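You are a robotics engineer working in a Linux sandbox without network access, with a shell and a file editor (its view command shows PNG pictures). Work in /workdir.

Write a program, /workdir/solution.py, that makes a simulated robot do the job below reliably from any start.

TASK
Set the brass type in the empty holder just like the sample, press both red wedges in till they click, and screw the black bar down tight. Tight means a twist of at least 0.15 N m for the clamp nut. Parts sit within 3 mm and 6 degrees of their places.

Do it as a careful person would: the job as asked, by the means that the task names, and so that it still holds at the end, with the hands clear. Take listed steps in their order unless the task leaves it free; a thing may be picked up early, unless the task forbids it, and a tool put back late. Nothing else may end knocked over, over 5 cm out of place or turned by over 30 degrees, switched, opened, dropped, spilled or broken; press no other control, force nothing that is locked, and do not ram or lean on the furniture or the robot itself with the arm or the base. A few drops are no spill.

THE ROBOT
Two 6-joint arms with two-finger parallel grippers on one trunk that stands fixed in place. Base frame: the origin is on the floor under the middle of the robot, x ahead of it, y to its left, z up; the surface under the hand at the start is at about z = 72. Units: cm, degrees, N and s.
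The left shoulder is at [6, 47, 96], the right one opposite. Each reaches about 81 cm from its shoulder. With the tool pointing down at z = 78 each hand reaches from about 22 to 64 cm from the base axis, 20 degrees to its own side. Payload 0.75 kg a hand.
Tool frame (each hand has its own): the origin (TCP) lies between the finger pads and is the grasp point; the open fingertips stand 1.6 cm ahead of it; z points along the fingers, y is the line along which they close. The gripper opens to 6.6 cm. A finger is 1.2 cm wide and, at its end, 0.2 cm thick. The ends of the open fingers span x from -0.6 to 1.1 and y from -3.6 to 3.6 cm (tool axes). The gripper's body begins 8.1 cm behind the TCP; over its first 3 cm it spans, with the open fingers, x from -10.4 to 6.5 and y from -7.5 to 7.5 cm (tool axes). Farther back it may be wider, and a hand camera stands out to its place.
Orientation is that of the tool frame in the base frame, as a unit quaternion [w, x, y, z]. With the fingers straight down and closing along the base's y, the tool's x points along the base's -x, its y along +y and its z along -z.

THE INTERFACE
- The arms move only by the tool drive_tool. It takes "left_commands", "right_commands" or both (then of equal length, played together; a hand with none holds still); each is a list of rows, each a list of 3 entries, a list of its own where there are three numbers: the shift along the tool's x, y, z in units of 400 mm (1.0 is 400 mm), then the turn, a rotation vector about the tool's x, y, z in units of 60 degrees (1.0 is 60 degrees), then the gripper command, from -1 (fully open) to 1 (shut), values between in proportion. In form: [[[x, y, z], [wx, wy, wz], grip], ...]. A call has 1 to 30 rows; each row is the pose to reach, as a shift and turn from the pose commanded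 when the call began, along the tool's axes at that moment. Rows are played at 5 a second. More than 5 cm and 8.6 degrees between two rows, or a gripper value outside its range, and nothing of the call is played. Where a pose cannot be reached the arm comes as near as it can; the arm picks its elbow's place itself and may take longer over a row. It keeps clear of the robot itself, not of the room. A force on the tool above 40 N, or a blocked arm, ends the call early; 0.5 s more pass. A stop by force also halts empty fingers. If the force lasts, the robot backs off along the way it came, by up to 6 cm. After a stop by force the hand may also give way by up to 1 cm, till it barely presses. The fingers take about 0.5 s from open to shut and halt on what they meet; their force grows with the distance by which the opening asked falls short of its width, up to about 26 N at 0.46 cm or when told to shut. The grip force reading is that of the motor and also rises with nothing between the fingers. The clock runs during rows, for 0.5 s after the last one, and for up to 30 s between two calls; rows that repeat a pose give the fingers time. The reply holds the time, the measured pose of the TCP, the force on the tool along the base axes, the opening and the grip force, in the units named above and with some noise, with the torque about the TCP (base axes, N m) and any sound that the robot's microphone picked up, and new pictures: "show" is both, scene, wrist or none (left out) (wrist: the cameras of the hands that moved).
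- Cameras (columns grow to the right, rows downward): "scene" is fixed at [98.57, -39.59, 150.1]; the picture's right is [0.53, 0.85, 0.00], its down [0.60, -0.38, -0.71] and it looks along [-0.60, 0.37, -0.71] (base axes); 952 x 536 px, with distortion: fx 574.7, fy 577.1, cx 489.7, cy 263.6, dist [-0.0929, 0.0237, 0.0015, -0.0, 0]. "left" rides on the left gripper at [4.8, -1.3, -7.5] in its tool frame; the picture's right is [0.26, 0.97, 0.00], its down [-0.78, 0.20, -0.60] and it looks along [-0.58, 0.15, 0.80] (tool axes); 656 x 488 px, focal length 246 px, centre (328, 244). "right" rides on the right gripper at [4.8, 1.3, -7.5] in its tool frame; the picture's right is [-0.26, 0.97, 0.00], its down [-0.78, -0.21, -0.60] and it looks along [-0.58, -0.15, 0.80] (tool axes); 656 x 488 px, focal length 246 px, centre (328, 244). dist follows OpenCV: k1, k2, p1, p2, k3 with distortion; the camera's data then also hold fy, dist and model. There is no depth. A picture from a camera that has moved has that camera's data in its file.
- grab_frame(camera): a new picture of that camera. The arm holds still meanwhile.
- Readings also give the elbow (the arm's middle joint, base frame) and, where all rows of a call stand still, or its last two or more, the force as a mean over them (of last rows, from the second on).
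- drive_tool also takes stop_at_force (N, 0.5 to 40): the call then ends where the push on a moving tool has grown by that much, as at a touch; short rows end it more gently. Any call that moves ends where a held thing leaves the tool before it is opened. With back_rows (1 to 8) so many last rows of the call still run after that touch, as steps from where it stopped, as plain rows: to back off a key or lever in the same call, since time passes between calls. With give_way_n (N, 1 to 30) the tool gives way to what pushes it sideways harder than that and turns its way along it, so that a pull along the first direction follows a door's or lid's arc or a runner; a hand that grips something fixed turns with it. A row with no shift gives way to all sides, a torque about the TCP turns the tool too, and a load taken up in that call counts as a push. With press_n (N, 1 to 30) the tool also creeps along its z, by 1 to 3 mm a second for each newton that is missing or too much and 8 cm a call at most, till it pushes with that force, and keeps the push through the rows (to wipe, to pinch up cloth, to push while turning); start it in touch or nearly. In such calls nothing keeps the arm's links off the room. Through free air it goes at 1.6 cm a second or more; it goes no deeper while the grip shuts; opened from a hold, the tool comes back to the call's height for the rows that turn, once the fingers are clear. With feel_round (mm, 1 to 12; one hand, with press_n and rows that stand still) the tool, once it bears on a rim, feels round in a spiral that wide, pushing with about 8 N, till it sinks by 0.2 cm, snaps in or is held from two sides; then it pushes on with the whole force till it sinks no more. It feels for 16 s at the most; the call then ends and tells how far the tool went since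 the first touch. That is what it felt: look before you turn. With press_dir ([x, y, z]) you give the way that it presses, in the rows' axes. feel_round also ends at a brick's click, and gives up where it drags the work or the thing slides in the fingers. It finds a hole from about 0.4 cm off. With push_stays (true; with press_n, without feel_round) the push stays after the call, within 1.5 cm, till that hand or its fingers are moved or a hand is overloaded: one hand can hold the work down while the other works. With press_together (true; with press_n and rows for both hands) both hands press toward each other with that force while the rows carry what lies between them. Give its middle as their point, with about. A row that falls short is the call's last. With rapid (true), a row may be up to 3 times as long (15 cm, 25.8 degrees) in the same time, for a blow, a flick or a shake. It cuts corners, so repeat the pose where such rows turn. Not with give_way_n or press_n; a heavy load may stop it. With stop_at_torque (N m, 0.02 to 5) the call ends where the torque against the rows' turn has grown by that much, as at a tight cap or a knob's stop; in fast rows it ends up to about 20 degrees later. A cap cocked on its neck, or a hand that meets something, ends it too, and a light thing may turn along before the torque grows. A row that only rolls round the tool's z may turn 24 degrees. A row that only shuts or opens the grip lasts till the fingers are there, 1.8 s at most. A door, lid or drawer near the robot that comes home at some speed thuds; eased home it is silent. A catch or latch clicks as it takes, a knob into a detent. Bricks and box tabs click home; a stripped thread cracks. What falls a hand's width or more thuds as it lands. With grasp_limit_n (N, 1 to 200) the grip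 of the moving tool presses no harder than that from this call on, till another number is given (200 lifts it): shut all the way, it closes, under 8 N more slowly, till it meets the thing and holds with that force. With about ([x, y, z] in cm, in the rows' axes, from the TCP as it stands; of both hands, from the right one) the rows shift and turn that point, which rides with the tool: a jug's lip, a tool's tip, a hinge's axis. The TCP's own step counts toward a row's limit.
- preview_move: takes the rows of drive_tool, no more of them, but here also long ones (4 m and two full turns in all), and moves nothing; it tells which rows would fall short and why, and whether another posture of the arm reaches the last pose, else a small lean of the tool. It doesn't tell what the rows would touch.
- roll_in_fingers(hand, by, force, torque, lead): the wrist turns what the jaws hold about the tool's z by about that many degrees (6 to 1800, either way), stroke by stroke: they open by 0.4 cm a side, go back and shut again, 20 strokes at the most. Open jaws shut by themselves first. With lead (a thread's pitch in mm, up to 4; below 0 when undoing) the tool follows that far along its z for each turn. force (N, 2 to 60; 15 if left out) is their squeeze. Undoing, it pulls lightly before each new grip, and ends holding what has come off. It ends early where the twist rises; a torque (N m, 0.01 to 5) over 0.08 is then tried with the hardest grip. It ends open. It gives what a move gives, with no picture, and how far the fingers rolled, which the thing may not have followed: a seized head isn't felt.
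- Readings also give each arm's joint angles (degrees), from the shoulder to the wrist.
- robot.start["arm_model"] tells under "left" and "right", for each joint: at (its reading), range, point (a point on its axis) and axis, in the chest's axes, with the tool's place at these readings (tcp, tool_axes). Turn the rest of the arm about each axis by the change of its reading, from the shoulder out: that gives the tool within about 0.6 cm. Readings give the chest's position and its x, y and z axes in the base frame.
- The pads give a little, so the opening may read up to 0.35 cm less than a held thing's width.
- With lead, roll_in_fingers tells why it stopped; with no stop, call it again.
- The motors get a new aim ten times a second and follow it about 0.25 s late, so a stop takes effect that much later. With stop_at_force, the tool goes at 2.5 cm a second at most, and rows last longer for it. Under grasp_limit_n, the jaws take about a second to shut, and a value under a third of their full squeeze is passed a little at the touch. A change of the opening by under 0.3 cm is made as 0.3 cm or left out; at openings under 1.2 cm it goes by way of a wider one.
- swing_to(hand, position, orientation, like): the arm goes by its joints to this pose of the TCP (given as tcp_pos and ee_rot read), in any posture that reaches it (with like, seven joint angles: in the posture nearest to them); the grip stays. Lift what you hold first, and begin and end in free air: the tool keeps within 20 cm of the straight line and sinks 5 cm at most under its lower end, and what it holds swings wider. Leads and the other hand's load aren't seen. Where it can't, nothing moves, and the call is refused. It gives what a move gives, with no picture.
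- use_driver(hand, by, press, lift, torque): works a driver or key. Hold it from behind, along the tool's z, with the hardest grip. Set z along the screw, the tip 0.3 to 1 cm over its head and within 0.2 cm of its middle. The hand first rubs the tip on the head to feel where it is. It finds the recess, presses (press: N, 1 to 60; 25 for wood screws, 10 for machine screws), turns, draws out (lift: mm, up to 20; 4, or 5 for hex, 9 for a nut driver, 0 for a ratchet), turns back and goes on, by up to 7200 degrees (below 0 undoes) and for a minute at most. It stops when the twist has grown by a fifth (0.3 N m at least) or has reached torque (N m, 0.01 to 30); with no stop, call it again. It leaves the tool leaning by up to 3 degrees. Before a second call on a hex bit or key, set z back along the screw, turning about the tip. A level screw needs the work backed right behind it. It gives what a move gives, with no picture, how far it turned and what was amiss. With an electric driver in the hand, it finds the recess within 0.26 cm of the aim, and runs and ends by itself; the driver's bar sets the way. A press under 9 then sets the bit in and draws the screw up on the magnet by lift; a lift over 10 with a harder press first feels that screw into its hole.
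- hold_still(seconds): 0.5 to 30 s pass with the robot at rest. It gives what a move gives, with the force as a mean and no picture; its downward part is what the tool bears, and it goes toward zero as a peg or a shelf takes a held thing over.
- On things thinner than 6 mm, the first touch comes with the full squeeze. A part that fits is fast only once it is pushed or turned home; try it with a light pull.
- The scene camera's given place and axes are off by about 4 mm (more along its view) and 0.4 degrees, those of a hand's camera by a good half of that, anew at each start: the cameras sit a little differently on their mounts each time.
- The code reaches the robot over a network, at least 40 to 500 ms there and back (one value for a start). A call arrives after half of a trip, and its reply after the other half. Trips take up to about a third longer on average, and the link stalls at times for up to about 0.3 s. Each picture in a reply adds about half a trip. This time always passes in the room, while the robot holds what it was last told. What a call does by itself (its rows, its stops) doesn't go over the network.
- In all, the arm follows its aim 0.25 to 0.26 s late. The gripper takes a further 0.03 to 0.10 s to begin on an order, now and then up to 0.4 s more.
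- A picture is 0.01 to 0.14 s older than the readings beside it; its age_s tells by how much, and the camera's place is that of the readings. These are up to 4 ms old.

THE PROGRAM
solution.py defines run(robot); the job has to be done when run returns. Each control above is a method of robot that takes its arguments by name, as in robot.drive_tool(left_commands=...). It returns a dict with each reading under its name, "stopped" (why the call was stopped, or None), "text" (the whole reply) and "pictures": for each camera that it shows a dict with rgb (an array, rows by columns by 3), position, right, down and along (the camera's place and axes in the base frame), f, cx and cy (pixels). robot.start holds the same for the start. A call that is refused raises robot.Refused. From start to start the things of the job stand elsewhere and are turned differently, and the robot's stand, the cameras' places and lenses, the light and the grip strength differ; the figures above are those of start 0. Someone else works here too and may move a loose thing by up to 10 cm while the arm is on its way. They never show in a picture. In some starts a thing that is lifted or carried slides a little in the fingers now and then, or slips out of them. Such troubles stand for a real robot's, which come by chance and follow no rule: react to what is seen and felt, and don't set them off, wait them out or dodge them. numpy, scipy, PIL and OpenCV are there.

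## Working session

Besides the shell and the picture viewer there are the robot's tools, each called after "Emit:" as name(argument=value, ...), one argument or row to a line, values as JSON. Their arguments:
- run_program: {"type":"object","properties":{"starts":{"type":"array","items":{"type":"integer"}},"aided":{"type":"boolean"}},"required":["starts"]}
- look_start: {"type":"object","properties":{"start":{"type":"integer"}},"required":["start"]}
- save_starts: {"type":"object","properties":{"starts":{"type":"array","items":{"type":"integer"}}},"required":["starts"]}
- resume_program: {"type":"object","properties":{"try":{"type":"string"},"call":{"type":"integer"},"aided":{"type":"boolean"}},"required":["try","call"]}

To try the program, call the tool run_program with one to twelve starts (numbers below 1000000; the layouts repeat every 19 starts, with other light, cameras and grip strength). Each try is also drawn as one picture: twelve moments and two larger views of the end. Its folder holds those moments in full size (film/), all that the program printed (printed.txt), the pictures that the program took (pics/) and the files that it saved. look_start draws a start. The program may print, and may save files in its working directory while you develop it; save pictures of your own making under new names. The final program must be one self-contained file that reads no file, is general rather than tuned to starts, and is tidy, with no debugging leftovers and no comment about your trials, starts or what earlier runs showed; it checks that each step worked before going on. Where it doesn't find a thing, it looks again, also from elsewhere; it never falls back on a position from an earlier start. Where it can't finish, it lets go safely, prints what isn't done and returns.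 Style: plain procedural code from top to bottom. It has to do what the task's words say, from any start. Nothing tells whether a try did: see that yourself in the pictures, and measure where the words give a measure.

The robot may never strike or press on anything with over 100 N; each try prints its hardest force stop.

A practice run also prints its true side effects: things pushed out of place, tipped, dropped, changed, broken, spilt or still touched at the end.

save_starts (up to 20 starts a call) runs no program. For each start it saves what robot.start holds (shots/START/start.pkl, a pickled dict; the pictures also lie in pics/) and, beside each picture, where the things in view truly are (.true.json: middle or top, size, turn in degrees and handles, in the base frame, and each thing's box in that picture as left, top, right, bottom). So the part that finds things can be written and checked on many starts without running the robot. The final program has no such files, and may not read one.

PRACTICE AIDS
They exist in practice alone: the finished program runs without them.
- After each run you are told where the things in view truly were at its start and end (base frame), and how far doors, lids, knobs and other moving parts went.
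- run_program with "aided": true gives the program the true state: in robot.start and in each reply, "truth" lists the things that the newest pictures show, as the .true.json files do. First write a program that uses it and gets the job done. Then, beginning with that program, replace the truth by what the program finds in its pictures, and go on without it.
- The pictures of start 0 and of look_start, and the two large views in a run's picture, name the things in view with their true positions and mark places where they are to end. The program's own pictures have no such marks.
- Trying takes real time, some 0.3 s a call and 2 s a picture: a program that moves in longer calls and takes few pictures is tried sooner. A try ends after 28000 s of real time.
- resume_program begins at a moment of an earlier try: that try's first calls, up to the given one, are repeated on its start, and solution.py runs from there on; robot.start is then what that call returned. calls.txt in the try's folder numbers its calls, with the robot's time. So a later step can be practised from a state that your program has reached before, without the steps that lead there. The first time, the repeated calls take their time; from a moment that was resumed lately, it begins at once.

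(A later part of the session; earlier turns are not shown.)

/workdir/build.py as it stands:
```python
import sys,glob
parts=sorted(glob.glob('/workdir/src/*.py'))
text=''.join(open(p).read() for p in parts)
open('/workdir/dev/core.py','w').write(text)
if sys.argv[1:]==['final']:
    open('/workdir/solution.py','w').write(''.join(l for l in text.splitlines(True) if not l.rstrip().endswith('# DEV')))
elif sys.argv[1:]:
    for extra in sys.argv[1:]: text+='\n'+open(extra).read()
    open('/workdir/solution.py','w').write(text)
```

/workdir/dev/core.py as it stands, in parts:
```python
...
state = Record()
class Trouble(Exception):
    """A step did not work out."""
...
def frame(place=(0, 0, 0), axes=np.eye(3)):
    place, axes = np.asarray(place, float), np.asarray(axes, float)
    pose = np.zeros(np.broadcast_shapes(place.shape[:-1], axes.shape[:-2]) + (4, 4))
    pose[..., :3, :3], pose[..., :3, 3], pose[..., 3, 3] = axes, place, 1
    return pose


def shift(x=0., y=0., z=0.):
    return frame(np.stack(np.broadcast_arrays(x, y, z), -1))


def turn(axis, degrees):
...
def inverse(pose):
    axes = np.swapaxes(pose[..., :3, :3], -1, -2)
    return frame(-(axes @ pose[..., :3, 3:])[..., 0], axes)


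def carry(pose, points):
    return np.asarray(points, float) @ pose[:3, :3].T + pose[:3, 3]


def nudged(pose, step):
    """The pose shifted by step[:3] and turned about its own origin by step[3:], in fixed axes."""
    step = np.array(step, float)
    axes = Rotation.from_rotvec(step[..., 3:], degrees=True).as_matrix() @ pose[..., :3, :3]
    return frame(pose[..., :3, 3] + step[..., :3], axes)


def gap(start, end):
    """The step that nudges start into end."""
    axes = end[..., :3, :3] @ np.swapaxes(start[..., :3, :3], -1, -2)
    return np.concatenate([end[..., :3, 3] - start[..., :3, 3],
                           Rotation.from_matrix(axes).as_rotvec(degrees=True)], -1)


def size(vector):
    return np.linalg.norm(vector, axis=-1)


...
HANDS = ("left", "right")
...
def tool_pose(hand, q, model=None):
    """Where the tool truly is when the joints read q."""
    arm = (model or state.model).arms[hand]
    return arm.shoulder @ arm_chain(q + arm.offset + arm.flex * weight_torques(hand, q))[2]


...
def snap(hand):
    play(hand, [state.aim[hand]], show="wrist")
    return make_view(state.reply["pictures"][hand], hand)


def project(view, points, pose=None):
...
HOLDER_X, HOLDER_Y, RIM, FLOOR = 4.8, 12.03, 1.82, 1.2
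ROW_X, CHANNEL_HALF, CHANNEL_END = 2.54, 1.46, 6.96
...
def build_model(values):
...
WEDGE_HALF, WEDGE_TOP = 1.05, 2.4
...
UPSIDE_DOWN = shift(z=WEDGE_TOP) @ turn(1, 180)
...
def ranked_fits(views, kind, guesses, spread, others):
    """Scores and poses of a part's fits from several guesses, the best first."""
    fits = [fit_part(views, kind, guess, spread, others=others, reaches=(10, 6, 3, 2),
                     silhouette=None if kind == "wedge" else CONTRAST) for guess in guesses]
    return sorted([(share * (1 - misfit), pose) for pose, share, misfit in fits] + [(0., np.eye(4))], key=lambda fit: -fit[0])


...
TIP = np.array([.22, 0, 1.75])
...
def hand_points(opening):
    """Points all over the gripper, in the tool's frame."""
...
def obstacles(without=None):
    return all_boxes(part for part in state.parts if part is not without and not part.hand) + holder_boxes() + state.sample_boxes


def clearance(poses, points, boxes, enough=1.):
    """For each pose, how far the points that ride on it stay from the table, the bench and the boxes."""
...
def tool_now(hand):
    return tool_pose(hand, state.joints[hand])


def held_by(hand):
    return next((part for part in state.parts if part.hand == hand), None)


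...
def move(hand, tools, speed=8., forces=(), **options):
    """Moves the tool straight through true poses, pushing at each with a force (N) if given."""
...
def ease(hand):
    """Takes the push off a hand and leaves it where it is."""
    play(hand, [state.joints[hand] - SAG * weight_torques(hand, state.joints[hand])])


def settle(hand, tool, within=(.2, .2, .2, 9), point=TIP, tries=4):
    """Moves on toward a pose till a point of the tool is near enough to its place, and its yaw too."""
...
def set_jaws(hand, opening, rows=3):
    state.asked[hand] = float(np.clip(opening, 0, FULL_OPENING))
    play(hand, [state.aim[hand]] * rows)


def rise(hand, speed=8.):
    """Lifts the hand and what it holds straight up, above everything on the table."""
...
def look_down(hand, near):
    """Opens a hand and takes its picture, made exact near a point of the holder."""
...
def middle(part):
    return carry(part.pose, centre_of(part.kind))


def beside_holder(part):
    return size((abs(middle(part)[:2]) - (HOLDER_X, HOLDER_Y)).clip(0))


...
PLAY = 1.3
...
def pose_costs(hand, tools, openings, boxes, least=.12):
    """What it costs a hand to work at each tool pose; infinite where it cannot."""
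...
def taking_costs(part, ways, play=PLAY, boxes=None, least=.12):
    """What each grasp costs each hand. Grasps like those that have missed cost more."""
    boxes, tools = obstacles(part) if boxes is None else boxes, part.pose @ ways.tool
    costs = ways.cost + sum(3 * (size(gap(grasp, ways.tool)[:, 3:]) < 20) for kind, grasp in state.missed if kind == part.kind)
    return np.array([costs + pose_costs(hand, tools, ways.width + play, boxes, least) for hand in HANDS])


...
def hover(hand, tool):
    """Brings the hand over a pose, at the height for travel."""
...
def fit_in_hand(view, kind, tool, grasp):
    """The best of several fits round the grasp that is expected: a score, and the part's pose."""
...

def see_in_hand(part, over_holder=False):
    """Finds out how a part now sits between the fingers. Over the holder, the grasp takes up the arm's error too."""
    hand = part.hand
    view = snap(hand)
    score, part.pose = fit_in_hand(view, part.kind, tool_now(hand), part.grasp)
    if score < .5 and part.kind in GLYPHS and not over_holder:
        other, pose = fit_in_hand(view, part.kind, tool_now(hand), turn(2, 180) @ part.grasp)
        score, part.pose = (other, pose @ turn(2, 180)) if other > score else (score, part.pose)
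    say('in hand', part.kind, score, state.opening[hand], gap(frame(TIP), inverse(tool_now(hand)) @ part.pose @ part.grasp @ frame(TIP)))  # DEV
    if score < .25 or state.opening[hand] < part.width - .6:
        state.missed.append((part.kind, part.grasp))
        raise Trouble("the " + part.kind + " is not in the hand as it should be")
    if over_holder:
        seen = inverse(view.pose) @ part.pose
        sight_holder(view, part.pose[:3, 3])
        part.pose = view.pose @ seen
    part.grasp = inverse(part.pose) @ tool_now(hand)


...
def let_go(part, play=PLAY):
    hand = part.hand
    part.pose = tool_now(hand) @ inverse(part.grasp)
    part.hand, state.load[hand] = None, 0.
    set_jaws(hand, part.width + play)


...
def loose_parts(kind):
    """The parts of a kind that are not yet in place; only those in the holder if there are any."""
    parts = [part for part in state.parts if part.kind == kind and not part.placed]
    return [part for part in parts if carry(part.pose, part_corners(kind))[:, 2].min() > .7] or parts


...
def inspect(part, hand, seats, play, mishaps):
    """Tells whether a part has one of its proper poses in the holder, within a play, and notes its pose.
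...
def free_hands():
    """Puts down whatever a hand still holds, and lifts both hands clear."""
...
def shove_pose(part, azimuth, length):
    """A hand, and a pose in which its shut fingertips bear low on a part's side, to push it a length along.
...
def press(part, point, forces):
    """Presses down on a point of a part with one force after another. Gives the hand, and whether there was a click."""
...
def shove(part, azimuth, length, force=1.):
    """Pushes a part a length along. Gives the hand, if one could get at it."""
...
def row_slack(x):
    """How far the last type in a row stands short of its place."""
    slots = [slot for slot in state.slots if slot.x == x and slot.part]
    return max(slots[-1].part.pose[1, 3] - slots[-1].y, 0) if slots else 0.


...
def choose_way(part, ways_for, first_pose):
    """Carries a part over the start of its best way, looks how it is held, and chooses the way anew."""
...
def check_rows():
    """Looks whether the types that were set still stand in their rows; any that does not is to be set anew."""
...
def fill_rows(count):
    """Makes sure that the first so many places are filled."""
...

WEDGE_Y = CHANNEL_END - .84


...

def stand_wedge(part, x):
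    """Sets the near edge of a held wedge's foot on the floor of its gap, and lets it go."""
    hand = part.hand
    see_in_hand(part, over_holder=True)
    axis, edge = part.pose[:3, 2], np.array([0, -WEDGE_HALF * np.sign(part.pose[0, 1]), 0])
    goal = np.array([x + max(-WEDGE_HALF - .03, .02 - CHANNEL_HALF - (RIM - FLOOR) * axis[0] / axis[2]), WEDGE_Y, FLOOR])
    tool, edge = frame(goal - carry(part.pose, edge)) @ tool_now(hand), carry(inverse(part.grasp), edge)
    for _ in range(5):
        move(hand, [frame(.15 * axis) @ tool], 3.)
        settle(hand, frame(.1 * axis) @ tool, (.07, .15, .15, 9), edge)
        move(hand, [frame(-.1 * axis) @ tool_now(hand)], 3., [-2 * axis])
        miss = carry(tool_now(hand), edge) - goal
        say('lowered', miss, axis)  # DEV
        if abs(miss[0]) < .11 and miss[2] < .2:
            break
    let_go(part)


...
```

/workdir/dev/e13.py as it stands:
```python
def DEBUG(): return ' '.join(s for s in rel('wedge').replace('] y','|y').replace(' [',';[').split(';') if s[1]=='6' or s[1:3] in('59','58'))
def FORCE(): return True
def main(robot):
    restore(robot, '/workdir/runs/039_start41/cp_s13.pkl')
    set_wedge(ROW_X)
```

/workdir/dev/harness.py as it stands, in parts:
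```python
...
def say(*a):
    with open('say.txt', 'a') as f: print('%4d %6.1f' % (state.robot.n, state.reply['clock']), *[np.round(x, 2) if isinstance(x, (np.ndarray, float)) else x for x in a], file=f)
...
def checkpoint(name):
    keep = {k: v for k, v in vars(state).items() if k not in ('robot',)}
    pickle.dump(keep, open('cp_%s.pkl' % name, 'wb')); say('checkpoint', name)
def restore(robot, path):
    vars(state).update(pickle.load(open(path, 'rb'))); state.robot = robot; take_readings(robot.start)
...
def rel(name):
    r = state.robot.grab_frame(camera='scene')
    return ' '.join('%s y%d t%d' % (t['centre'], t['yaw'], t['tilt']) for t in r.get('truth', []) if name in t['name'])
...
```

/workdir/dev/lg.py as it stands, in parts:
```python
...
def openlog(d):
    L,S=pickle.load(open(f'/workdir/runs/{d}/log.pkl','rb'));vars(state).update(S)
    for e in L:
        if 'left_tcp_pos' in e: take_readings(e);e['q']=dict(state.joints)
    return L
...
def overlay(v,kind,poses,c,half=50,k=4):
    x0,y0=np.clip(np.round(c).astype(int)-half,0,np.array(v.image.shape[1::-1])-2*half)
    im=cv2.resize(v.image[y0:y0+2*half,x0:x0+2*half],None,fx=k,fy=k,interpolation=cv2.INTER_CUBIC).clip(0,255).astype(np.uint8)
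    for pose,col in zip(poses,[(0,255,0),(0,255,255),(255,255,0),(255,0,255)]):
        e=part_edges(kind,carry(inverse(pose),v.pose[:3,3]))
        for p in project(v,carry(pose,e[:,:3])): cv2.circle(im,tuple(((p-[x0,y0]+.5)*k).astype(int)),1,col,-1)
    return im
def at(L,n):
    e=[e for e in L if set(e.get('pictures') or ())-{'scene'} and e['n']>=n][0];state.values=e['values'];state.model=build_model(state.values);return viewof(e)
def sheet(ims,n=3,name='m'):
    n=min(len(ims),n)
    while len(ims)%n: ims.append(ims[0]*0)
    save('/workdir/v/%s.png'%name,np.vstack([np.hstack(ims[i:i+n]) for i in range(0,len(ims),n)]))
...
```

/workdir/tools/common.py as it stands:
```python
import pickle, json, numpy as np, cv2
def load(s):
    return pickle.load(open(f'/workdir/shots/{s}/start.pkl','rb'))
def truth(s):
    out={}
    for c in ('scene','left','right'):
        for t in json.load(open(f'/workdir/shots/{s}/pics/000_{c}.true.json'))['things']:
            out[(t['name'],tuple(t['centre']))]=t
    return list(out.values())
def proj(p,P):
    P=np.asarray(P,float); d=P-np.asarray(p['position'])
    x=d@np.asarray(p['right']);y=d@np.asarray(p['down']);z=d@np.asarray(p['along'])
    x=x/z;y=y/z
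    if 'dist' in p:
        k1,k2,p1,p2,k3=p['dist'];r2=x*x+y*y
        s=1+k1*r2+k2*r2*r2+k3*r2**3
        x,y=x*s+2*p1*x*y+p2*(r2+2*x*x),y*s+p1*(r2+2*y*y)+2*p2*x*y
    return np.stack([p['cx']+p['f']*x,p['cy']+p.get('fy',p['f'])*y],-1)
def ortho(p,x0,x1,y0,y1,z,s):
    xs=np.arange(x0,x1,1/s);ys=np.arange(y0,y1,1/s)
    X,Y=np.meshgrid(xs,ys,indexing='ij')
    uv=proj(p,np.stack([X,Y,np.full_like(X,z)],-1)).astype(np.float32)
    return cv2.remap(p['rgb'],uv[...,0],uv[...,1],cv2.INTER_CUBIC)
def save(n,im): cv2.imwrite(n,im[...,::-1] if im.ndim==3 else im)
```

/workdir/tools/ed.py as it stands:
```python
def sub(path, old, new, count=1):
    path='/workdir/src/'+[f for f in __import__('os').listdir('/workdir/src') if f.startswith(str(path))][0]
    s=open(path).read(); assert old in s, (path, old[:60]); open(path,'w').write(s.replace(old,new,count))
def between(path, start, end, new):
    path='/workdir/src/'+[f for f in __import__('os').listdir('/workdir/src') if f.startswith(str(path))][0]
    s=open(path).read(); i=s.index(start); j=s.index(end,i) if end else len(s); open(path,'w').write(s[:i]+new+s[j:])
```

```bash
cd /workdir/tools; cat > e80.py <<'EOF'
from ed import *
between(80, 'def stand_wedge(part, x):', None, '''def lower_wedge(part, x):
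    """Sets the near edge of a held wedge's foot on the floor of its gap."""
    hand, axis = part.hand, part.pose[:3, 2]
    edge = np.array([0, -WEDGE_HALF * np.sign(part.pose[0, 1]), 0])
    goal = np.array([x + max(-WEDGE_HALF - .03, .02 - CHANNEL_HALF - (RIM - FLOOR) * axis[0] / axis[2]), WEDGE_Y, FLOOR])
    tool, edge = frame(goal - carry(part.pose, edge)) @ tool_now(hand), carry(inverse(part.grasp), edge)
    for _ in range(5):
        move(hand, [frame(.15 * axis) @ tool], 3.)
        settle(hand, frame(.1 * axis) @ tool, (.07, .15, .15, 9), edge)
        move(hand, [frame(-.1 * axis) @ tool_now(hand)], 3., [-2 * axis])
        miss = carry(tool_now(hand), edge) - goal
        say('lowered', miss, axis)  # DEV
        if abs(miss[0]) < .11 and miss[2] < .2:
            return


def inspect_wedge(part, hand, seat):
    """Makes sure that a wedge stands in its gap, the right way up."""
    mishaps = [nudged(seat, (0, y, z, lean, 0, 0)) @ flip for flip in (np.eye(4), UPSIDE_DOWN)
               for y, z, lean in ((0, 0, 0), (.5, .6, 18), (.4, .6, 0), (-.2, .3, -18))]
    if not inspect(part, hand, [shift(x) @ seat for x in (0, -.3, .3)], WEDGE_PLAY, mishaps):
        raise Trouble("the wedge does not stand in its gap")


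def stand_wedge(part, seat):
    """Lets a held wedge go in its gap, and takes it anew till it stands upright in the middle."""
    hand, square, holds = part.hand, part.grasp, [part.grasp]
    guesses = [nudged(seat, (x, 0, abs(lean) / 55, 0, lean, 0)) for x, lean in ((0, 0), (-.3, 0), (.3, 0), (.3, -10), (.3, -20))]
    for tries_left in range(5, -1, -1):
        see_in_hand(part, True, holds)
        lower_wedge(part, seat[0, 3])
        let_go(part)
        released, part.pose, part.up = tool_now(hand), seat, np.zeros(3)
        rise(hand)
        score, pose = ranked_fits([look_down(hand, seat[:3, 3])], "wedge", guesses, WEDGE_PLAY, obstacles(part))[0]
        if score > .3:
            part.pose = pose
        else:
            inspect_wedge(part, hand, seat)
        miss = gap(seat @ shift(z=WEDGE_TOP), part.pose @ shift(z=WEDGE_TOP))
        say('centred', score, miss, DEBUG())  # DEV
        if (abs(miss) < (.14, .2, .3, 6, 6, 3)).all() and not FORCE() or not tries_left:
            return
        state.asked[hand] = part.width + PLAY
        hover(hand, released)
        move(hand, [shift(z=2.) @ released, released])
        settle(hand, released, (.12, .2, .2, 9))
        set_jaws(hand, 0.)
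        part.hand, squaring = hand, gap(part.pose, tool_now(hand) @ inverse(square))
        holds = [inverse(nudged(part.pose, share * squaring)) @ tool_now(hand) for share in (0, .33, .67, 1)]


def set_wedge(x):
    """Packs a row with a wedge, stands the wedge in the gap behind it and presses it home."""
    ways_for = functools.partial(ways_for_wedge, x)
    fetch_wedge = functools.partial(fetch, "wedge", lambda *grasp: ways_for(*grasp)[1].min(0))
    if not all(slot.part for slot in state.slots):
        if not all(map(beside_holder, loose_parts("wedge"))):
            fetch_wedge()
            free_hands()
        fill_rows(len(state.slots))
    part = fetch_wedge()
    hand, aside = part.hand, shift(y=.4 + row_slack(x), z=.8)
    way = choose_way(part, ways_for, lambda way: aside @ way)
    move(hand, [shift(z=2.) @ aside @ way @ part.grasp, aside @ way @ part.grasp])
    move(hand, [shift(y=-.2, z=.8) @ way @ part.grasp] * 2, 3., [(0, 0, 0), (0, -3, 0)], rest=2)
    say('packed', gap(way, tool_now(hand) @ inverse(part.grasp)))  # DEV
    touch = np.clip(gap(way, tool_now(hand) @ inverse(part.grasp))[1], -.3, .1)
    for back in (.15, .35, -.05, .5):
        tool = shift(y=touch + back) @ way @ part.grasp
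        move(hand, [shift(z=.8) @ tool, tool], 3.)
        if gap(tool, tool_now(hand))[2] < .35:
            break
    for slot in state.slots:
        if slot.x == x:
            slot.part.pose[1, 3] = slot.y
    seat = shift(x, WEDGE_Y, FLOOR) @ turn(2, 90 * np.sign(way[1, 0]))
    stand_wedge(part, seat)
    check_rows()
    for _ in range(2):
        hand, part.placed = press(part, carry(part.pose, (0, 0, WEDGE_TOP)), (3, 7, 11, 15, 18, 21, 24, 26, 28))
        if part.placed:
            part.pose = seat
            return
        inspect_wedge(part, hand, seat)
    raise Trouble("the wedge did not click")
''')
sub(80, 'WEDGE_Y = CHANNEL_END - .84\n', 'WEDGE_Y, WEDGE_PLAY = CHANNEL_END - .84, (.2, .1, .08, 2, 2, 4)\n')
sub(70, '''def see_in_hand(part, over_holder=False):
    """Finds out how a part now sits between the fingers. Over the holder, the grasp takes up the arm's error too."""
    hand = part.hand
    view = snap(hand)
    score, part.pose = fit_in_hand(view, part.kind, tool_now(hand), part.grasp)
''', '''def see_in_hand(part, over_holder=False, holds=None):
    """Finds out how a part now sits between the fingers: about as it was taken, or as in one of some holds.

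    Over the holder, the grasp takes up the arm's error too.
    """
    hand = part.hand
    view = snap(hand)
    fits = [fit_in_hand(view, part.kind, tool_now(hand), grasp) for grasp in holds or [part.grasp]]
    score, part.pose = max(fits, key=lambda fit: fit[0])
''')
sub(70, '''    return np.array([costs + pose_costs(hand, tools, ways.width + play, boxes, least) for hand in HANDS])
''', '''    if not beside_holder(part):
        for width in np.unique(ways.width):
            some = ways.width == width
            costs[some] += np.where(clearance(tools[some], hand_points(width - .3), boxes, .1) > min(least, 0), 0, np.inf)
    return np.array([costs + pose_costs(hand, tools, ways.width + play, boxes, least) for hand in HANDS])
''')
EOF
python e80.py; cd ..; grep -n "def gap" -A8 src/10*; grep -n "def nudged" -A10 src/10*; python build.py dev/harness.py dev/e13.py
```

```text
66:def gap(start, end):
67-    """The step that nudges start into end."""
68-    axes = end[..., :3, :3] @ np.swapaxes(start[..., :3, :3], -1, -2)
69-    return np.concatenate([end[..., :3, 3] - start[..., :3, 3],
70-                           Rotation.from_matrix(axes).as_rotvec(degrees=True)], -1)
71-
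72-
73-def size(vector):
74-    return np.linalg.norm(vector, axis=-1)
59:def nudged(pose, step):
60-    """The pose shifted by step[:3] and turned about its own origin by step[3:], in fixed axes."""
61-    step = np.array(step, float)
62-    axes = Rotation.from_rotvec(step[..., 3:], degrees=True).as_matrix() @ pose[..., :3, :3]
63-    return frame(pose[..., :3, 3] + step[..., :3], axes)
64-
65-
66-def gap(start, end):
67-    """The step that nudges start into end."""
68-    axes = end[..., :3, :3] @ np.swapaxes(start[..., :3, :3], -1, -2)
69-    return np.concatenate([end[..., :3, 3] - start[..., :3, 3],
```

Emit:
resume_program(
  try="039_start41",
  call=316,
  aided=true,
)

```text
start 41: the program ran to its end; ended at 831 s after 51 calls; force stops 0; side effects: none; picture: runs/043_start41/film.png
truly, at the start (base frame, cm): letter k type middle [47.2, -6.5, 73.6], turned -32.0 degrees; letter e type middle [45.5, -1.2, 73.6], turned 123.0 degrees; letter e type middle [46.1, 28.8, 73.6], turned -161.0 degrees; letter p type middle [41.9, 22.2, 73.6], turned -179.0 degrees; letter s type middle [50.7, 24.7, 73.6], turned 175.0 degrees; flower type middle [58.2, 16.1, 73.6], turned -18.0 degrees; letter w type middle [57.1, 32.5, 73.6], turned 178.0 degrees; letter a type middle [63.9, 17.3, 73.6], turned -30.0 degrees; letter r type middle [58.9, 21.6, 73.6], turned -71.0 degrees; letter m type middle [48.9, 33.8, 73.6], turned 38.0 degrees; flower type middle [47.4, 6.4, 73.6], turned -66.0 degrees; clamp bar middle [49.6, -33.4, 73.2], turned -87.0 degrees; red wedge middle [57.9, 10.7, 72.8], turned 41.0 degrees; clamp nut middle [45.6, -14.2, 72.7], turned 94.0 degrees; red wedge middle [45.3, 11.1, 72.8], turned -165.0 degrees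; clamp nut middle [44.8, -30.8, 72.7], turned -20.0 degrees
truly, at the end (base frame, cm): letter k type middle [60.0, -11.9, 74.9], turned -90.0 degrees; letter e type middle [60.0, -10.0, 74.8], turned -90.0 degrees; letter e type middle [60.0, -8.2, 74.8], turned -90.0 degrees; letter p type middle [60.1, -6.3, 74.8], turned -90.0 degrees; letter s type middle [60.1, -4.3, 74.9], turned -90.0 degrees; flower type middle [54.9, -2.0, 74.9], turned -90.0 degrees; letter w type middle [55.0, -11.6, 74.8], turned -90.0 degrees; letter a type middle [55.0, -9.1, 74.9], turned -90.0 degrees; letter r type middle [54.9, -6.9, 74.8], turned -90.0 degrees; letter m type middle [55.0, -4.5, 74.8], turned -90.0 degrees; flower type middle [60.1, -2.1, 74.8], turned -90.0 degrees; clamp bar middle [49.6, -33.4, 73.2], turned -87.0 degrees; red wedge middle [57.9, 10.7, 72.8], turned 41.0 degrees; clamp nut middle [45.6, -14.2, 72.7], turned 94.0 degrees; red wedge middle [60.4, 0.0, 74.4], turned 91.0 degrees; clamp nut middle [44.8, -30.8, 72.7], turned -20.0 degrees
Traceback (most recent call last):
  File "solution.py", line 2267, in run
    try: main(Spy(robot))
         ~~~~^^^^^^^^^^^^
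  File "solution.py", line 2296, in main
    set_wedge(ROW_X)
    ~~~~~~~~~^^^^^^^
  File "solution.py", line 2017, in set_wedge
    stand_wedge(part, seat)
    ~~~~~~~~~~~^^^^^^^^^^^^
  File "solution.py", line 1969, in stand_wedge
    see_in_hand(part, True, holds)
    ~~~~~~~~~~~^^^^^^^^^^^^^^^^^^^
  File "solution.py", line 1511, in see_in_hand
    raise Trouble("the " + part.kind + " is not in the hand as it should be")
<run_path>.Trouble: the wedge is not in the hand as it should be
```

```bash
cd /workdir; tail -n +9 runs/043_start41/say.txt; cat > tools/t80.py <<'EOF'
import sys; sys.path.insert(0,'/workdir/dev')
from lg import *
L=openlog(sys.argv[1])
ims=[]
for n in map(int,sys.argv[2:]):
    v=at(L,n); c=project(v,np.array([[ROW_X,WEDGE_Y,2.5]]))[0]
    ims.append(overlay(v,'wedge',[],c,60,4))
sheet(ims,3)
EOF
python tools/t80.py 043_start41 33 42 50
```

```text
  35  806.7 packed [-0.13 -0.31  1.21 -0.05  0.32  0.08]
  37  809.4 in hand wedge 0.62 2.0 [-0.01  0.    0.01 -0.   -0.04  0.03]
  37  809.4 holder 1.0 [-0.01 -0.02  0.02  0.02  0.1  -0.02]
  38  811.6 settled 0 [-0.05 -0.09  0.07  0.34]
  39  813.3 lowered [-0.09 -0.1   0.15] [-0.5  -0.    0.86]
  43  819.1 holder 0.96 [-0.03  0.07  0.02 -0.1   0.13 -0.05]
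  44  819.1 centred 0.63 [ 0.35 -0.07 -0.06  0.74  0.42  0.29] [60.4, 0.1, 74.4|y91 t0
  49  827.7 settled 2 [ 0.01  0.04 -0.02  0.57]
  51  830.7 in hand wedge 0.6 0.0 [  0.65   1.13   0.9   21.57   0.22 -21.03]
```

View /workdir/v/m.png

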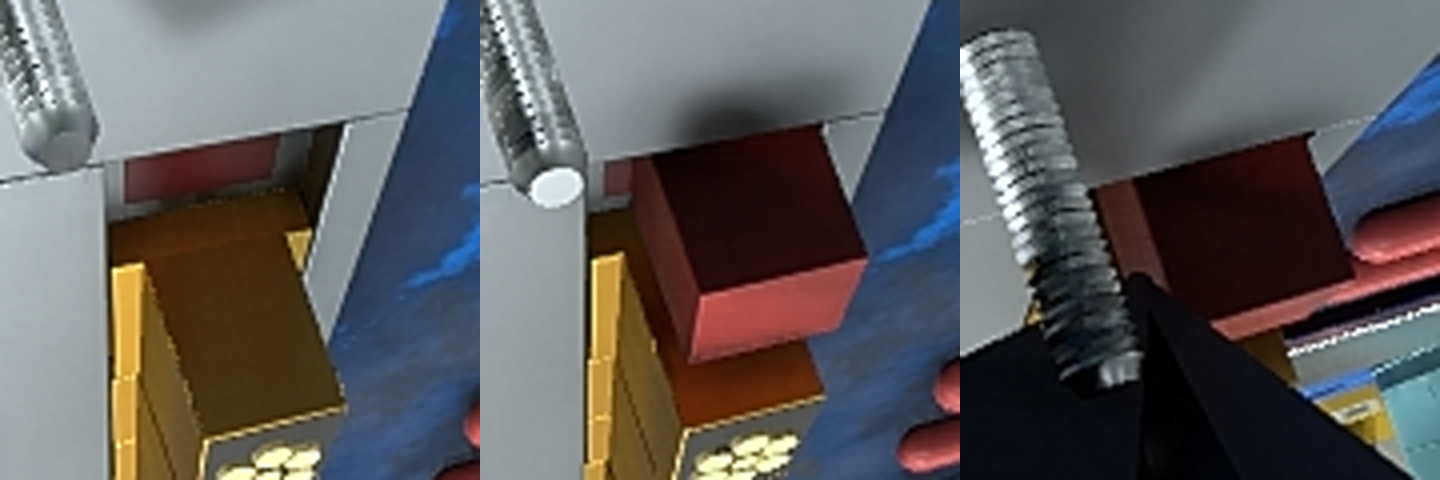

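```bash
cd /workdir; cat > tools/t81.py <<'EOF'
import sys; sys.path.insert(0,'/workdir/dev')
from lg import *
core.say=lambda *a: print('   ',*[np.round(x,2) if isinstance(x,(np.ndarray,float)) else x for x in a])
for run in sys.argv[1:]:
    L=openlog(run)
    for p in state.parts:
        if p.kind in('bar','nut'): p.pose=shift(-40)@p.pose
    ws=[p for p in state.parts if p.kind=='wedge']
    state.parts=[p for p in state.parts if p.kind!='wedge']
    for x in (ROW_X,-ROW_X):
        for dx,az in ((.35,180),(-.35,0)):
            part=Record(kind='wedge',pose=shift(x+dx,WEDGE_Y,FLOOR)@turn(2,90),hand=None,placed=False)
            print(run,x,az)
            t0=time.time();h,tool=shove_pose(part,az,.35)
            if h: print('     tip',carry(tool,TIP)-[x,WEDGE_Y,FLOOR],'z',tool[:3,2],'y',tool[:3,1],time.time()-t0)
EOF
python tools/t81.py 043_start41 039_start52 2>&1 | grep -v options
```

```text
043_start41 2.54 180
043_start41 2.54 0
    finger left 5.83 tilt 45.0 [-45.9   63.65  54.88  33.92  21.61  48.43]
     tip [-1.81 -0.35  1.1 ] z [ 0.61 -0.35 -0.71] y [ 0.61 -0.35  0.71] 0.2548043727874756
043_start41 -2.54 180
    finger left 6.71 tilt 37.5 [ -38.49   63.43   50.96  -23.68   33.75 -140.41]
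     tip [2.1  0.35 1.4 ] z [ 0.3  -0.53 -0.79] y [-0.87 -0.5   0.  ] 0.1146702766418457
043_start41 -2.54 0
    finger left 5.41 tilt 37.5 [-49.12  58.13  62.47  27.99  26.9   51.06]
     tip [-1.83 -0.35  1.1 ] z [ 0.53 -0.3  -0.79] y [ 0.69 -0.4   0.61] 0.35326528549194336
039_start52 2.54 180
    finger left 7.07 tilt 45.0 [ -29.3    64.33   52.82  -47.17   31.07 -115.71]
     tip [2.09 0.35 1.4 ] z [ 0.35 -0.61 -0.71] y [-0.87 -0.5   0.  ] 0.06659460067749023
039_start52 2.54 0
    finger left 5.63 tilt 37.5 [ -39.97   57.75   62.88   14.54   24.21 -112.75]
     tip [-1.82 -0.35  1.1 ] z [ 0.53 -0.3  -0.79] y [-0.69  0.4  -0.61] 0.2082376480102539
039_start52 -2.54 180
    finger left 6.4 tilt 30.0 [-34.32  59.84  54.27 -21.12  40.99  37.83]
     tip [2.12 0.35 1.4 ] z [ 0.25 -0.43 -0.87] y [0.87 0.5  0.  ] 0.11116313934326172
039_start52 -2.54 0
    finger left 5.6 tilt 22.5 [-40.37  56.44  59.34  -4.11  42.84 -38.81]
     tip [-1.96 -0.35  1.1 ] z [ 0.27 -0.27 -0.92] y [ 0.04  0.96 -0.27] 0.29541563987731934
```

```bash
cd /workdir; cat > tools/t82.py <<'EOF'
import sys; sys.path.insert(0,'/workdir/dev')
from lg import *
for run,a,b in (('042_start41',33,43),('043_start41',36,42)):
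    L=openlog(run)
    for e in L:
        if a<=e['n']<=b:
            state.values=e['values'];state.model=build_model(state.values);state.load=dict(e['load'])
            tr=[(t['centre'],t['yaw'],t['tilt']) for t in e.get('truth',[]) if 'wedge' in t['name'] or 'holder' in t['name']] if e.get('pictures') else ''
            print(e['n'],e['name'],e['rows'],carry(tool_pose('left',e['q']['left']),TIP),carry(tool_pose('left',e['aim']['left']),TIP),e['left_width'],e['left_ft_force'],tr)
EOF
python tools/t82.py; sed -n 95,171p src/20*
```

```text
33 drive_tool 4 [1.45 6.16 3.55] [2.27 5.93 5.15] 2.0 [-2.5, 1.5, 1.1] 
34 drive_tool 1 [1.46 6.17 3.55] [2.27 5.93 5.15] 2.0 [-2.7, 2.3, 0.6] [([57.9, 10.7, 72.8], 41.0, 90), ([59.2, 0.2, 75.2], 89.0, 30)]
35 drive_tool 3 [1.63 6.2  3.62] [2.31 6.03 5.09] 2.0 [-1.1, -0.7, 0.1] 
36 drive_tool 3 [1.44 6.14 3.49] [2.23 5.98 5.03] 2.0 [-1.7, 0.7, 0.7] 
37 drive_tool 3 [1.63 6.16 3.54] [2.34 6.03 4.95] 2.0 [-0.8, 0.3, 0.5] 
38 drive_tool 3 [1.48 6.14 3.46] [2.16 5.93 4.78] 2.0 [-0.3, 1.2, 0.4] 
39 drive_tool 3 [1.49 6.14 3.27] [1.92 5.57 4.72] 2.0 [-1.9, 1.1, 2.4] 
40 drive_tool 4 [1.6  6.14 3.31] [2.57 6.42 4.59] 2.0 [0.1, -1.1, 0.0] 
41 drive_tool 3 [1.7  6.42 3.2 ] [2.57 6.42 4.59] 3.4 [-2.0, 1.5, 1.8] 
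42 drive_tool 5 [1.62 6.5  7.19] [ 2.31  6.28 10.22] 3.4 [3.1, -1.4, -2.5] 
43 drive_tool 2 [1.5  6.51 7.17] [ 2.31  6.28 10.22] 6.59 [3.3, -2.5, -1.7] 
36 drive_tool 5 [1.5  6.3  3.36] [2.31 6.13 5.08] 2.0 [-3.2, 2.3, 1.0] 
37 drive_tool 1 [1.51 6.3  3.36] [2.31 6.13 5.08] 2.0 [-3.8, 1.7, 0.6] [([57.9, 10.7, 72.8], 41.0, 90), ([59.2, 0.1, 75.1], 90.0, 30)]
38 drive_tool 3 [1.45 6.34 3.3 ] [2.38 6.24 6.05] 2.0 [7.4, -8.3, -4.6] 
39 drive_tool 4 [1.46 6.33 3.3 ] [2.5 6.6 4.6] 2.0 [-2.7, -1.8, 1.8] 
40 drive_tool 3 [1.77 6.7  3.19] [2.5 6.6 4.6] 3.4 [-2.6, 1.5, 3.0] 
41 drive_tool 5 [1.58 6.87 7.11] [ 2.38  6.55 10.19] 3.4 [3.4, -1.8, -2.7] 
42 drive_tool 2 [1.53 6.86 7.12] [ 2.38  6.55 10.19] 6.59 [3.6, -2.4, -1.5] 

def take_readings(reply):
    state.reply = reply
    for hand in HANDS:
        q = np.delete(reply[hand + "_joint angles"], 2) * JOINT_SIGN[hand]
        w, x, y, z = reply[hand + "_ee_rot"]
        read = frame(reply[hand + "_tcp_pos"], Rotation.from_quat([x, y, z, w]).as_matrix())
        miss = gap(SHOULDER[hand] @ arm_chain(q)[2], read)
        weights = np.array([100, 100, 100, 15, 15, 15.])
        slope = jacobian(q, (0, 0, 0)) * weights[:, None]
        state.joints[hand] = q + np.linalg.solve(slope.T @ slope + 900 * np.eye(6), slope.T @ (miss * weights))
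        state.opening[hand] = reply[hand + "_width"]


def play(hand, aims, **options):
    """Sends joint aims to an arm, one a row. Tells whether they were played without a stop on torque."""
    poses, last = [], state.aim[hand]
    for aim in np.minimum(aims, HIGHEST_AIM):
        step = gap(*arm_chain([last, aim])[2])
        count = int(max(size(step[:3]) / 4.8, size(step[3:]) / 8.3)) + 1
        poses += list(np.linspace(last, aim, count + 1)[1:])
        last = aim
    for first in range(0, len(poses), 30):
        part = np.array(poses[first:first + 30])
        steps = gap(np.eye(4), inverse(arm_chain(state.aim[hand])[2]) @ arm_chain(part)[2])
        grip = float(np.clip(1 - 2 * state.asked[hand] / FULL_OPENING, -1, 1))
        rows = [[(step[:3] / 40).tolist(), (step[3:] / 60).tolist(), grip] for step in steps]
        reply = state.robot.drive_tool(**{hand + "_commands": rows}, **options)
        take_readings(reply)
        state.aim[hand] = part[-1]
        state.heard += str(reply.get("heard", ""))
        if reply["stopped"] or "out of reach" in reply["text"]:
            reset_aims()
            if "torque grew" not in str(reply["stopped"]):
                raise Trouble(reply["stopped"] or "a pose is out of reach")
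            return False
    return True


def reset_aims():
    """Makes the robot's commanded poses known ones again, without moving the arms."""
    for hand in HANDS:
        q = state.joints[hand]
        state.aim[hand] = q - SAG * weight_torques(hand, q)
        pose = SHOULDER[hand] @ arm_chain(state.aim[hand])[2]
        orientation = np.roll(Rotation.from_matrix(pose[:3, :3]).as_quat(), 1)
        try:
            take_readings(state.robot.swing_to(hand=hand, position=pose[:3, 3].tolist(), orientation=orientation.tolist()))
        except state.robot.Refused:
            say('REFUSED', hand)  # DEV
            state.aim[hand] = q


def aims_for(hand, path):
    """Aims that lead the soft joints along a path of readings, against sag and friction."""
    sag, last = SAG * weight_torques(hand, path), state.joints[hand]
    lead = np.clip((state.aim[hand] - last + sag[0]) / FRICTION, -1, 1)
    aims = []
    for q, down in zip(path, sag):
        lead = np.clip(lead + (q - last) / .03, -1, 1)
        aims.append(q - down + lead * FRICTION)
        last = q
    return np.array(aims)


def follow(hand, corners, speed=20., rest=1, **options):
    """Moves through joint readings at a speed (cm/s), easing in and out."""
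    corners = np.vstack([state.joints[hand], corners])
    fine = np.vstack([np.linspace(a, b, 8, endpoint=False) for a, b in zip(corners, corners[1:])] + [corners[-1]])
    tools = arm_chain(fine)[2]
    steps = gap(tools[:-1], tools[1:])
    rows = np.r_[0, np.cumsum(np.maximum(size(steps[:, :3]) * 5 / speed, size(steps[:, 3:]) / 7.6) + 1e-6)]
    count = int(rows[-1] + 2)
    pace = np.cumsum(np.minimum(1, np.minimum(np.arange(1, count + 1) / 2, np.arange(count, 0, -1) / 3)))
    path = np.stack([np.interp(pace / pace[-1] * rows[-1], rows, column) for column in fine.T], -1)
    aims = aims_for(hand, path)
    return play(hand, list(aims) + [aims[-1]] * rest, **options)
```

```bash
cd /workdir/tools; cat > e81.py <<'EOF'
from ed import *
between(80, 'def lower_wedge(part, x):', 'def set_wedge(x):', '''def stand_wedge(part, seat):
    """Sets the near edge of a held wedge's foot on the floor of its gap, and lets it go."""
    see_in_hand(part, over_holder=True)
    hand, axis = part.hand, part.pose[:3, 2]
    edge = np.array([0, -WEDGE_HALF * np.sign(part.pose[0, 1]), 0])
    goal = seat[:3, 3] + (max(-WEDGE_HALF - .03, .02 - CHANNEL_HALF - (RIM - FLOOR) * axis[0] / axis[2]), 0, 0)
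    tool, edge = frame(goal - carry(part.pose, edge)) @ tool_now(hand), carry(inverse(part.grasp), edge)
    for _ in range(5):
        move(hand, [frame(.25 * axis) @ tool], 3.)
        settle(hand, frame(.15 * axis) @ tool, (.07, .15, .15, 9), edge)
        move(hand, [frame(-.1 * axis) @ tool] * 2, 3., [(0, 0, 0), (0, 0, -4)], rest=2)
        say('pushed', carry(tool_now(hand), edge) - goal)  # DEV
        ease(hand)
        miss = carry(tool_now(hand), edge) - goal
        say('lowered', miss, axis, DEBUG())  # DEV
        if abs(miss[0]) < .11 and miss[2] < .15:
            break
    let_go(part)
    say('let go', carry(tool_now(hand), edge) - goal, DEBUG())  # DEV
    part.pose = seat
    rise(hand)


def inspect_wedge(part, hand, seat):
    """Makes sure that a wedge stands in its gap, the right way up."""
    mishaps = [nudged(seat, (0, y, z, lean, 0, 0)) @ flip for flip in (np.eye(4), UPSIDE_DOWN)
               for y, z, lean in ((0, 0, 0), (.5, .6, 18), (.4, .6, 0), (-.2, .3, -18))]
    if not inspect(part, hand, [shift(x) @ seat for x in (0, -.3, .3)], WEDGE_PLAY, mishaps):
        part.up = np.zeros(3)
        raise Trouble("the wedge does not stand in its gap")


def centre_wedge(part, hand, seat):
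    """Pushes a wedge across its gap till it stands upright in the middle."""
    guesses = [nudged(seat, (x, 0, -lean / 55, 0, lean, 0)) for x, lean in ((0, 0), (-.3, 0), (.3, 0), (.3, -10), (.3, -20))]
    for tries_left in range(5, -1, -1):
        score, pose = ranked_fits([look_down(hand, seat[:3, 3])], "wedge", guesses, WEDGE_PLAY, obstacles(part))[0]
        if score > .3:
            part.pose = pose
        else:
            inspect_wedge(part, hand, seat)
        miss = gap(seat, part.pose)
        say('centred', score, miss, DEBUG())  # DEV
        if abs(miss[0]) < .14 or not tries_left or not (hand := shove(part, 180 * (miss[0] > 0), abs(miss[0]))):
            break
    if abs(miss[0]) > .25 or size(miss[3:5]) > 8:
        raise Trouble("the wedge does not stand in the middle of its gap")


''')
sub(80, '''    stand_wedge(part, seat)
    check_rows()
    for _ in range(2):
        hand, part.placed = press(part, carry(part.pose, (0, 0, WEDGE_TOP)), (3, 7, 11, 15, 18, 21, 24, 26, 28))
        if part.placed:
            part.pose = seat
            return
        inspect_wedge(part, hand, seat)
    raise Trouble("the wedge did not click")
''', '''    if checkpoint('held'): return  # DEV
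    stand_wedge(part, seat)
    for _ in range(2):
        centre_wedge(part, hand, seat)
        check_rows()
        hand, part.placed = press(part, carry(part.pose, (0, 0, WEDGE_TOP)), (3, 7, 11, 15, 18, 21, 24, 26, 28))
        if part.placed:
            part.pose = seat
            return
        inspect_wedge(part, hand, seat)
    part.up = np.zeros(3)
    raise Trouble("the wedge did not click")
''')
sub(70, '''def see_in_hand(part, over_holder=False, holds=None):
    """Finds out how a part now sits between the fingers: about as it was taken, or as in one of some holds.

    Over the holder, the grasp takes up the arm's error too.
    """
    hand = part.hand
    view = snap(hand)
    fits = [fit_in_hand(view, part.kind, tool_now(hand), grasp) for grasp in holds or [part.grasp]]
    score, part.pose = max(fits, key=lambda fit: fit[0])
''','''def see_in_hand(part, over_holder=False):
    """Finds out how a part now sits between the fingers. Over the holder, the grasp takes up the arm's error too."""
    hand = part.hand
    view = snap(hand)
    score, part.pose = fit_in_hand(view, part.kind, tool_now(hand), part.grasp)
''')
EOF
python e81.py; cd ..; python build.py dev/harness.py dev/e13.py
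```

```text
(no output)
```

Emit:
resume_program(
  try="039_start41",
  call=316,
  aided=true,
)

```text
start 41: the program ran to its end; ended at 900 s after 89 calls; force stops 0; side effects: none; picture: runs/044_start41/film.png
truly, at the start (base frame, cm): letter k type middle [47.2, -6.5, 73.6], turned -32.0 degrees; letter e type middle [45.5, -1.2, 73.6], turned 123.0 degrees; letter e type middle [46.1, 28.8, 73.6], turned -161.0 degrees; letter p type middle [41.9, 22.2, 73.6], turned -179.0 degrees; letter s type middle [50.7, 24.7, 73.6], turned 175.0 degrees; flower type middle [58.2, 16.1, 73.6], turned -18.0 degrees; letter w type middle [57.1, 32.5, 73.6], turned 178.0 degrees; letter a type middle [63.9, 17.3, 73.6], turned -30.0 degrees; letter r type middle [58.9, 21.6, 73.6], turned -71.0 degrees; letter m type middle [48.9, 33.8, 73.6], turned 38.0 degrees; flower type middle [47.4, 6.4, 73.6], turned -66.0 degrees; clamp bar middle [49.6, -33.4, 73.2], turned -87.0 degrees; red wedge middle [57.9, 10.7, 72.8], turned 41.0 degrees; clamp nut middle [45.6, -14.2, 72.7], turned 94.0 degrees; red wedge middle [45.3, 11.1, 72.8], turned -165.0 degrees; clamp nut middle [44.8, -30.8, 72.7], turned -20.0 degrees
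truly, at the end (base frame, cm): letter k type middle [60.0, -11.9, 74.8], turned -90.0 degrees; letter e type middle [60.0, -10.0, 74.8], turned -90.0 degrees; letter e type middle [60.0, -8.2, 74.9], turned -90.0 degrees; letter p type middle [60.1, -6.3, 74.8], turned -90.0 degrees; letter s type middle [60.0, -4.3, 74.9], turned -90.0 degrees; flower type middle [54.9, -2.0, 74.9], turned -90.0 degrees; letter w type middle [55.0, -11.6, 74.8], turned -90.0 degrees; letter a type middle [55.0, -9.1, 74.9], turned -90.0 degrees; letter r type middle [54.9, -6.9, 74.8], turned -90.0 degrees; letter m type middle [55.0, -4.5, 74.8], turned -90.0 degrees; flower type middle [60.0, -2.1, 74.8], turned -89.0 degrees; clamp bar middle [49.6, -33.4, 73.2], turned -87.0 degrees; red wedge middle [57.9, 10.7, 72.8], turned 41.0 degrees; clamp nut middle [45.6, -14.2, 72.7], turned 94.0 degrees; red wedge middle [60.0, 0.1, 74.4], turned 90.0 degrees; clamp nut middle [44.8, -30.8, 72.7], turned -20.0 degrees
```

```bash
cd /workdir; tail -n +9 runs/044_start41/say.txt
```

```text
  39  814.8 packed [-0.32 -0.33  0.86  0.15  0.34 -0.06]
  40  816.5 checkpoint held
  41  817.4 in hand wedge 0.62 2.0 [-0.02  0.03  0.    0.04 -0.09 -0.06]
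  41  817.4 holder 0.9 [-0.02 -0.03  0.03 -0.01  0.15 -0.05]
  44  822.8 settled 2 [-0.02 -0.11  0.11  0.17]
  45  824.7 pushed [-0.08 -0.1   0.22]
  47  825.7 lowered [-0.09 -0.1   0.21] [-0.5  -0.    0.86] [59.1, 0.1, 75.0|y90 t30
  48  827.6 settled 0 [-0.03 -0.1   0.1   0.07]
  49  829.6 pushed [-0.08 -0.1   0.19]
  51  830.6 lowered [-0.06 -0.11  0.17] [-0.5  -0.    0.86] [59.2, 0.1, 75.0|y90 t31
  52  832.5 settled 0 [-0.03 -0.11  0.07  0.01]
  53  834.5 pushed [-0.05 -0.1   0.14]
  55  835.5 lowered [-0.05 -0.15  0.17] [-0.5  -0.    0.86] [59.2, 0.1, 75.0|y90 t31
  56  837.3 settled 0 [ 0.01 -0.1   0.01  0.28]
  57  839.3 pushed [-0.07 -0.11  0.18]
  59  840.3 lowered [-0.08 -0.13  0.18] [-0.5  -0.    0.86] [59.2, 0.1, 75.0|y90 t31
  60  842.2 settled 0 [-0.04 -0.11  0.09  0.26]
  61  844.2 pushed [-0.12 -0.1   0.22]
  63  845.2 lowered [-0.11 -0.11  0.21] [-0.5  -0.    0.86] [59.1, 0.1, 75.1|y90 t30
  65  847.2 let go [-0.07 -0.04  0.27] [59.9, 0.1, 74.6|y95 t10
  68  851.9 holder 0.99 [-0.02  0.07  0.02 -0.09  0.19 -0.08]
  69  851.9 centred 0.74 [-0.   -0.14  0.03  0.29 -0.16 -1.6 ] [60.0, 0.1, 74.5|y88 t0
  72  859.2 holder 1.0 [ 0.   -0.    0.    0.06 -0.01  0.02]
  72  859.2 rows in doubt
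  72  859.2 finger right 4.35 tilt 45.0 [ 45.63  61.96  54.93 -31.65  18.25 158.03]
  75  872.9 holder 0.98 [ 0.07 -0.08  0.08 -0.   -0.16 -0.19]
  79  879.8 settled 2 [ 0.   -0.07  0.07 -0.24]
  80  881.4 press 3 [-0.25 -0.02 -0.11] [0. 0.] 61.52 
  81  883.2 press 7 [-0.37 -0.02 -0.2 ] [1.24 0.12] 61.48 
  82  885.2 press 11 [-0.31 -0.01 -0.24] [3.08 0.24] 61.68 
  83  887.5 press 15 [-0.38 -0.01 -0.29] [4.64 0.29] 61.56 
  84  889.6 press 18 [-0.34 -0.01 -0.33] [5.   0.34] 61.72 
  85  892.1 press 21 [-0.36  0.   -0.33] [5.   0.38] 61.7 
  86  894.4 press 24 [-0.38  0.03 -0.41] [5.   0.36] 61.77 
  87  897.2 press 26 [-0.46  0.04 -0.44] [5.   0.21] 61.68 snap
```

```bash
cd /workdir; grep -n " 81[4-7]\." runs/044_start41/calls.txt; sed -i 's/if abs(miss\[0\]) < .11 and miss\[2\] < .15:/if abs(miss[0]) < .11 and miss[2] < .25:/' src/80_rows.py
cat > dev/e14.py <<'EOF'
def DEBUG(): return ' '.join(s for s in rel('wedge').replace('] y','|y').replace(' [',';[').split(';') if s[1]=='6' or s[1:3] in('59','58'))
def main(robot):
    restore(robot, '/workdir/runs/044_start41/cp_held.pkl')
    part = held_by('left'); seat = shift(ROW_X, WEDGE_Y, FLOOR) @ turn(2, 90 * np.sign(part.pose[1, 0]))
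    r = np.random.default_rng(int.from_bytes(os.urandom(4), 'little'))
    move('left', [shift(*r.uniform(-.1, .1, 2), r.uniform(.1, .3)) @ tool_now('left')])
    stand_wedge(part, seat)
    centre_wedge(part, 'left', seat)
EOF
python build.py dev/harness.py dev/e14.py
```

```text
355:355 814.8 s drive_tool
356:356 816.5 s drive_tool
357:357 817.4 s drive_tool
```

Emit:
resume_program(
  try="044_start41",
  call=356,
  aided=true,
)

```text
start 41: the program ran to its end; ended at 837 s after 16 calls; force stops 0; side effects: none; picture: runs/045_start41/film.png
truly, at the start (base frame, cm): letter k type middle [47.2, -6.5, 73.6], turned -32.0 degrees; letter e type middle [45.5, -1.2, 73.6], turned 123.0 degrees; letter e type middle [46.1, 28.8, 73.6], turned -161.0 degrees; letter p type middle [41.9, 22.2, 73.6], turned -179.0 degrees; letter s type middle [50.7, 24.7, 73.6], turned 175.0 degrees; flower type middle [58.2, 16.1, 73.6], turned -18.0 degrees; letter w type middle [57.1, 32.5, 73.6], turned 178.0 degrees; letter a type middle [63.9, 17.3, 73.6], turned -30.0 degrees; letter r type middle [58.9, 21.6, 73.6], turned -71.0 degrees; letter m type middle [48.9, 33.8, 73.6], turned 38.0 degrees; flower type middle [47.4, 6.4, 73.6], turned -66.0 degrees; clamp bar middle [49.6, -33.4, 73.2], turned -87.0 degrees; red wedge middle [57.9, 10.7, 72.8], turned 41.0 degrees; clamp nut middle [45.6, -14.2, 72.7], turned 94.0 degrees; red wedge middle [45.3, 11.1, 72.8], turned -165.0 degrees; clamp nut middle [44.8, -30.8, 72.7], turned -20.0 degrees
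truly, at the end (base frame, cm): letter k type middle [60.0, -11.9, 74.8], turned -90.0 degrees; letter e type middle [60.0, -9.9, 74.9], turned -90.0 degrees; letter e type middle [60.0, -8.1, 74.9], turned -90.0 degrees; letter p type middle [60.1, -6.3, 74.8], turned -90.0 degrees; letter s type middle [60.0, -4.3, 74.9], turned -90.0 degrees; flower type middle [54.9, -2.0, 74.9], turned -90.0 degrees; letter w type middle [55.0, -11.6, 74.8], turned -90.0 degrees; letter a type middle [55.0, -9.1, 74.9], turned -90.0 degrees; letter r type middle [54.9, -6.9, 74.8], turned -90.0 degrees; letter m type middle [55.0, -4.5, 74.8], turned -90.0 degrees; flower type middle [60.1, -2.1, 74.8], turned -90.0 degrees; clamp bar middle [49.6, -33.4, 73.2], turned -87.0 degrees; red wedge middle [57.9, 10.7, 72.8], turned 41.0 degrees; clamp nut middle [45.6, -14.2, 72.7], turned 94.0 degrees; red wedge middle [60.1, 0.1, 74.5], turned 90.0 degrees; clamp nut middle [44.8, -30.8, 72.7], turned -20.0 degrees
```

Emit:
resume_program(
  try="044_start41",
  call=356,
  aided=true,
)

```text
start 41: the program ran to its end; ended at 838 s after 16 calls; force stops 0; side effects: none; picture: runs/046_start41/film.png
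truly, at the start (base frame, cm): letter k type middle [47.2, -6.5, 73.6], turned -32.0 degrees; letter e type middle [45.5, -1.2, 73.6], turned 123.0 degrees; letter e type middle [46.1, 28.8, 73.6], turned -161.0 degrees; letter p type middle [41.9, 22.2, 73.6], turned -179.0 degrees; letter s type middle [50.7, 24.7, 73.6], turned 175.0 degrees; flower type middle [58.2, 16.1, 73.6], turned -18.0 degrees; letter w type middle [57.1, 32.5, 73.6], turned 178.0 degrees; letter a type middle [63.9, 17.3, 73.6], turned -30.0 degrees; letter r type middle [58.9, 21.6, 73.6], turned -71.0 degrees; letter m type middle [48.9, 33.8, 73.6], turned 38.0 degrees; flower type middle [47.4, 6.4, 73.6], turned -66.0 degrees; clamp bar middle [49.6, -33.4, 73.2], turned -87.0 degrees; red wedge middle [57.9, 10.7, 72.8], turned 41.0 degrees; clamp nut middle [45.6, -14.2, 72.7], turned 94.0 degrees; red wedge middle [45.3, 11.1, 72.8], turned -165.0 degrees; clamp nut middle [44.8, -30.8, 72.7], turned -20.0 degrees
truly, at the end (base frame, cm): letter k type middle [60.0, -11.9, 74.8], turned -90.0 degrees; letter e type middle [60.0, -9.9, 74.9], turned -90.0 degrees; letter e type middle [60.0, -8.1, 74.9], turned -90.0 degrees; letter p type middle [60.1, -6.3, 74.8], turned -90.0 degrees; letter s type middle [60.0, -4.3, 74.9], turned -90.0 degrees; flower type middle [54.9, -2.0, 74.9], turned -90.0 degrees; letter w type middle [55.0, -11.6, 74.8], turned -90.0 degrees; letter a type middle [55.0, -9.1, 74.9], turned -90.0 degrees; letter r type middle [54.9, -6.9, 74.8], turned -90.0 degrees; letter m type middle [55.0, -4.5, 74.8], turned -90.0 degrees; flower type middle [60.1, -2.1, 74.8], turned -90.0 degrees; clamp bar middle [49.6, -33.4, 73.2], turned -87.0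 degrees; red wedge middle [57.9, 10.7, 72.8], turned 41.0 degrees; clamp nut middle [45.6, -14.2, 72.7], turned 94.0 degrees; red wedge middle [60.1, 0.1, 74.5], turned 90.0 degrees; clamp nut middle [44.8, -30.8, 72.7], turned -20.0 degrees
```

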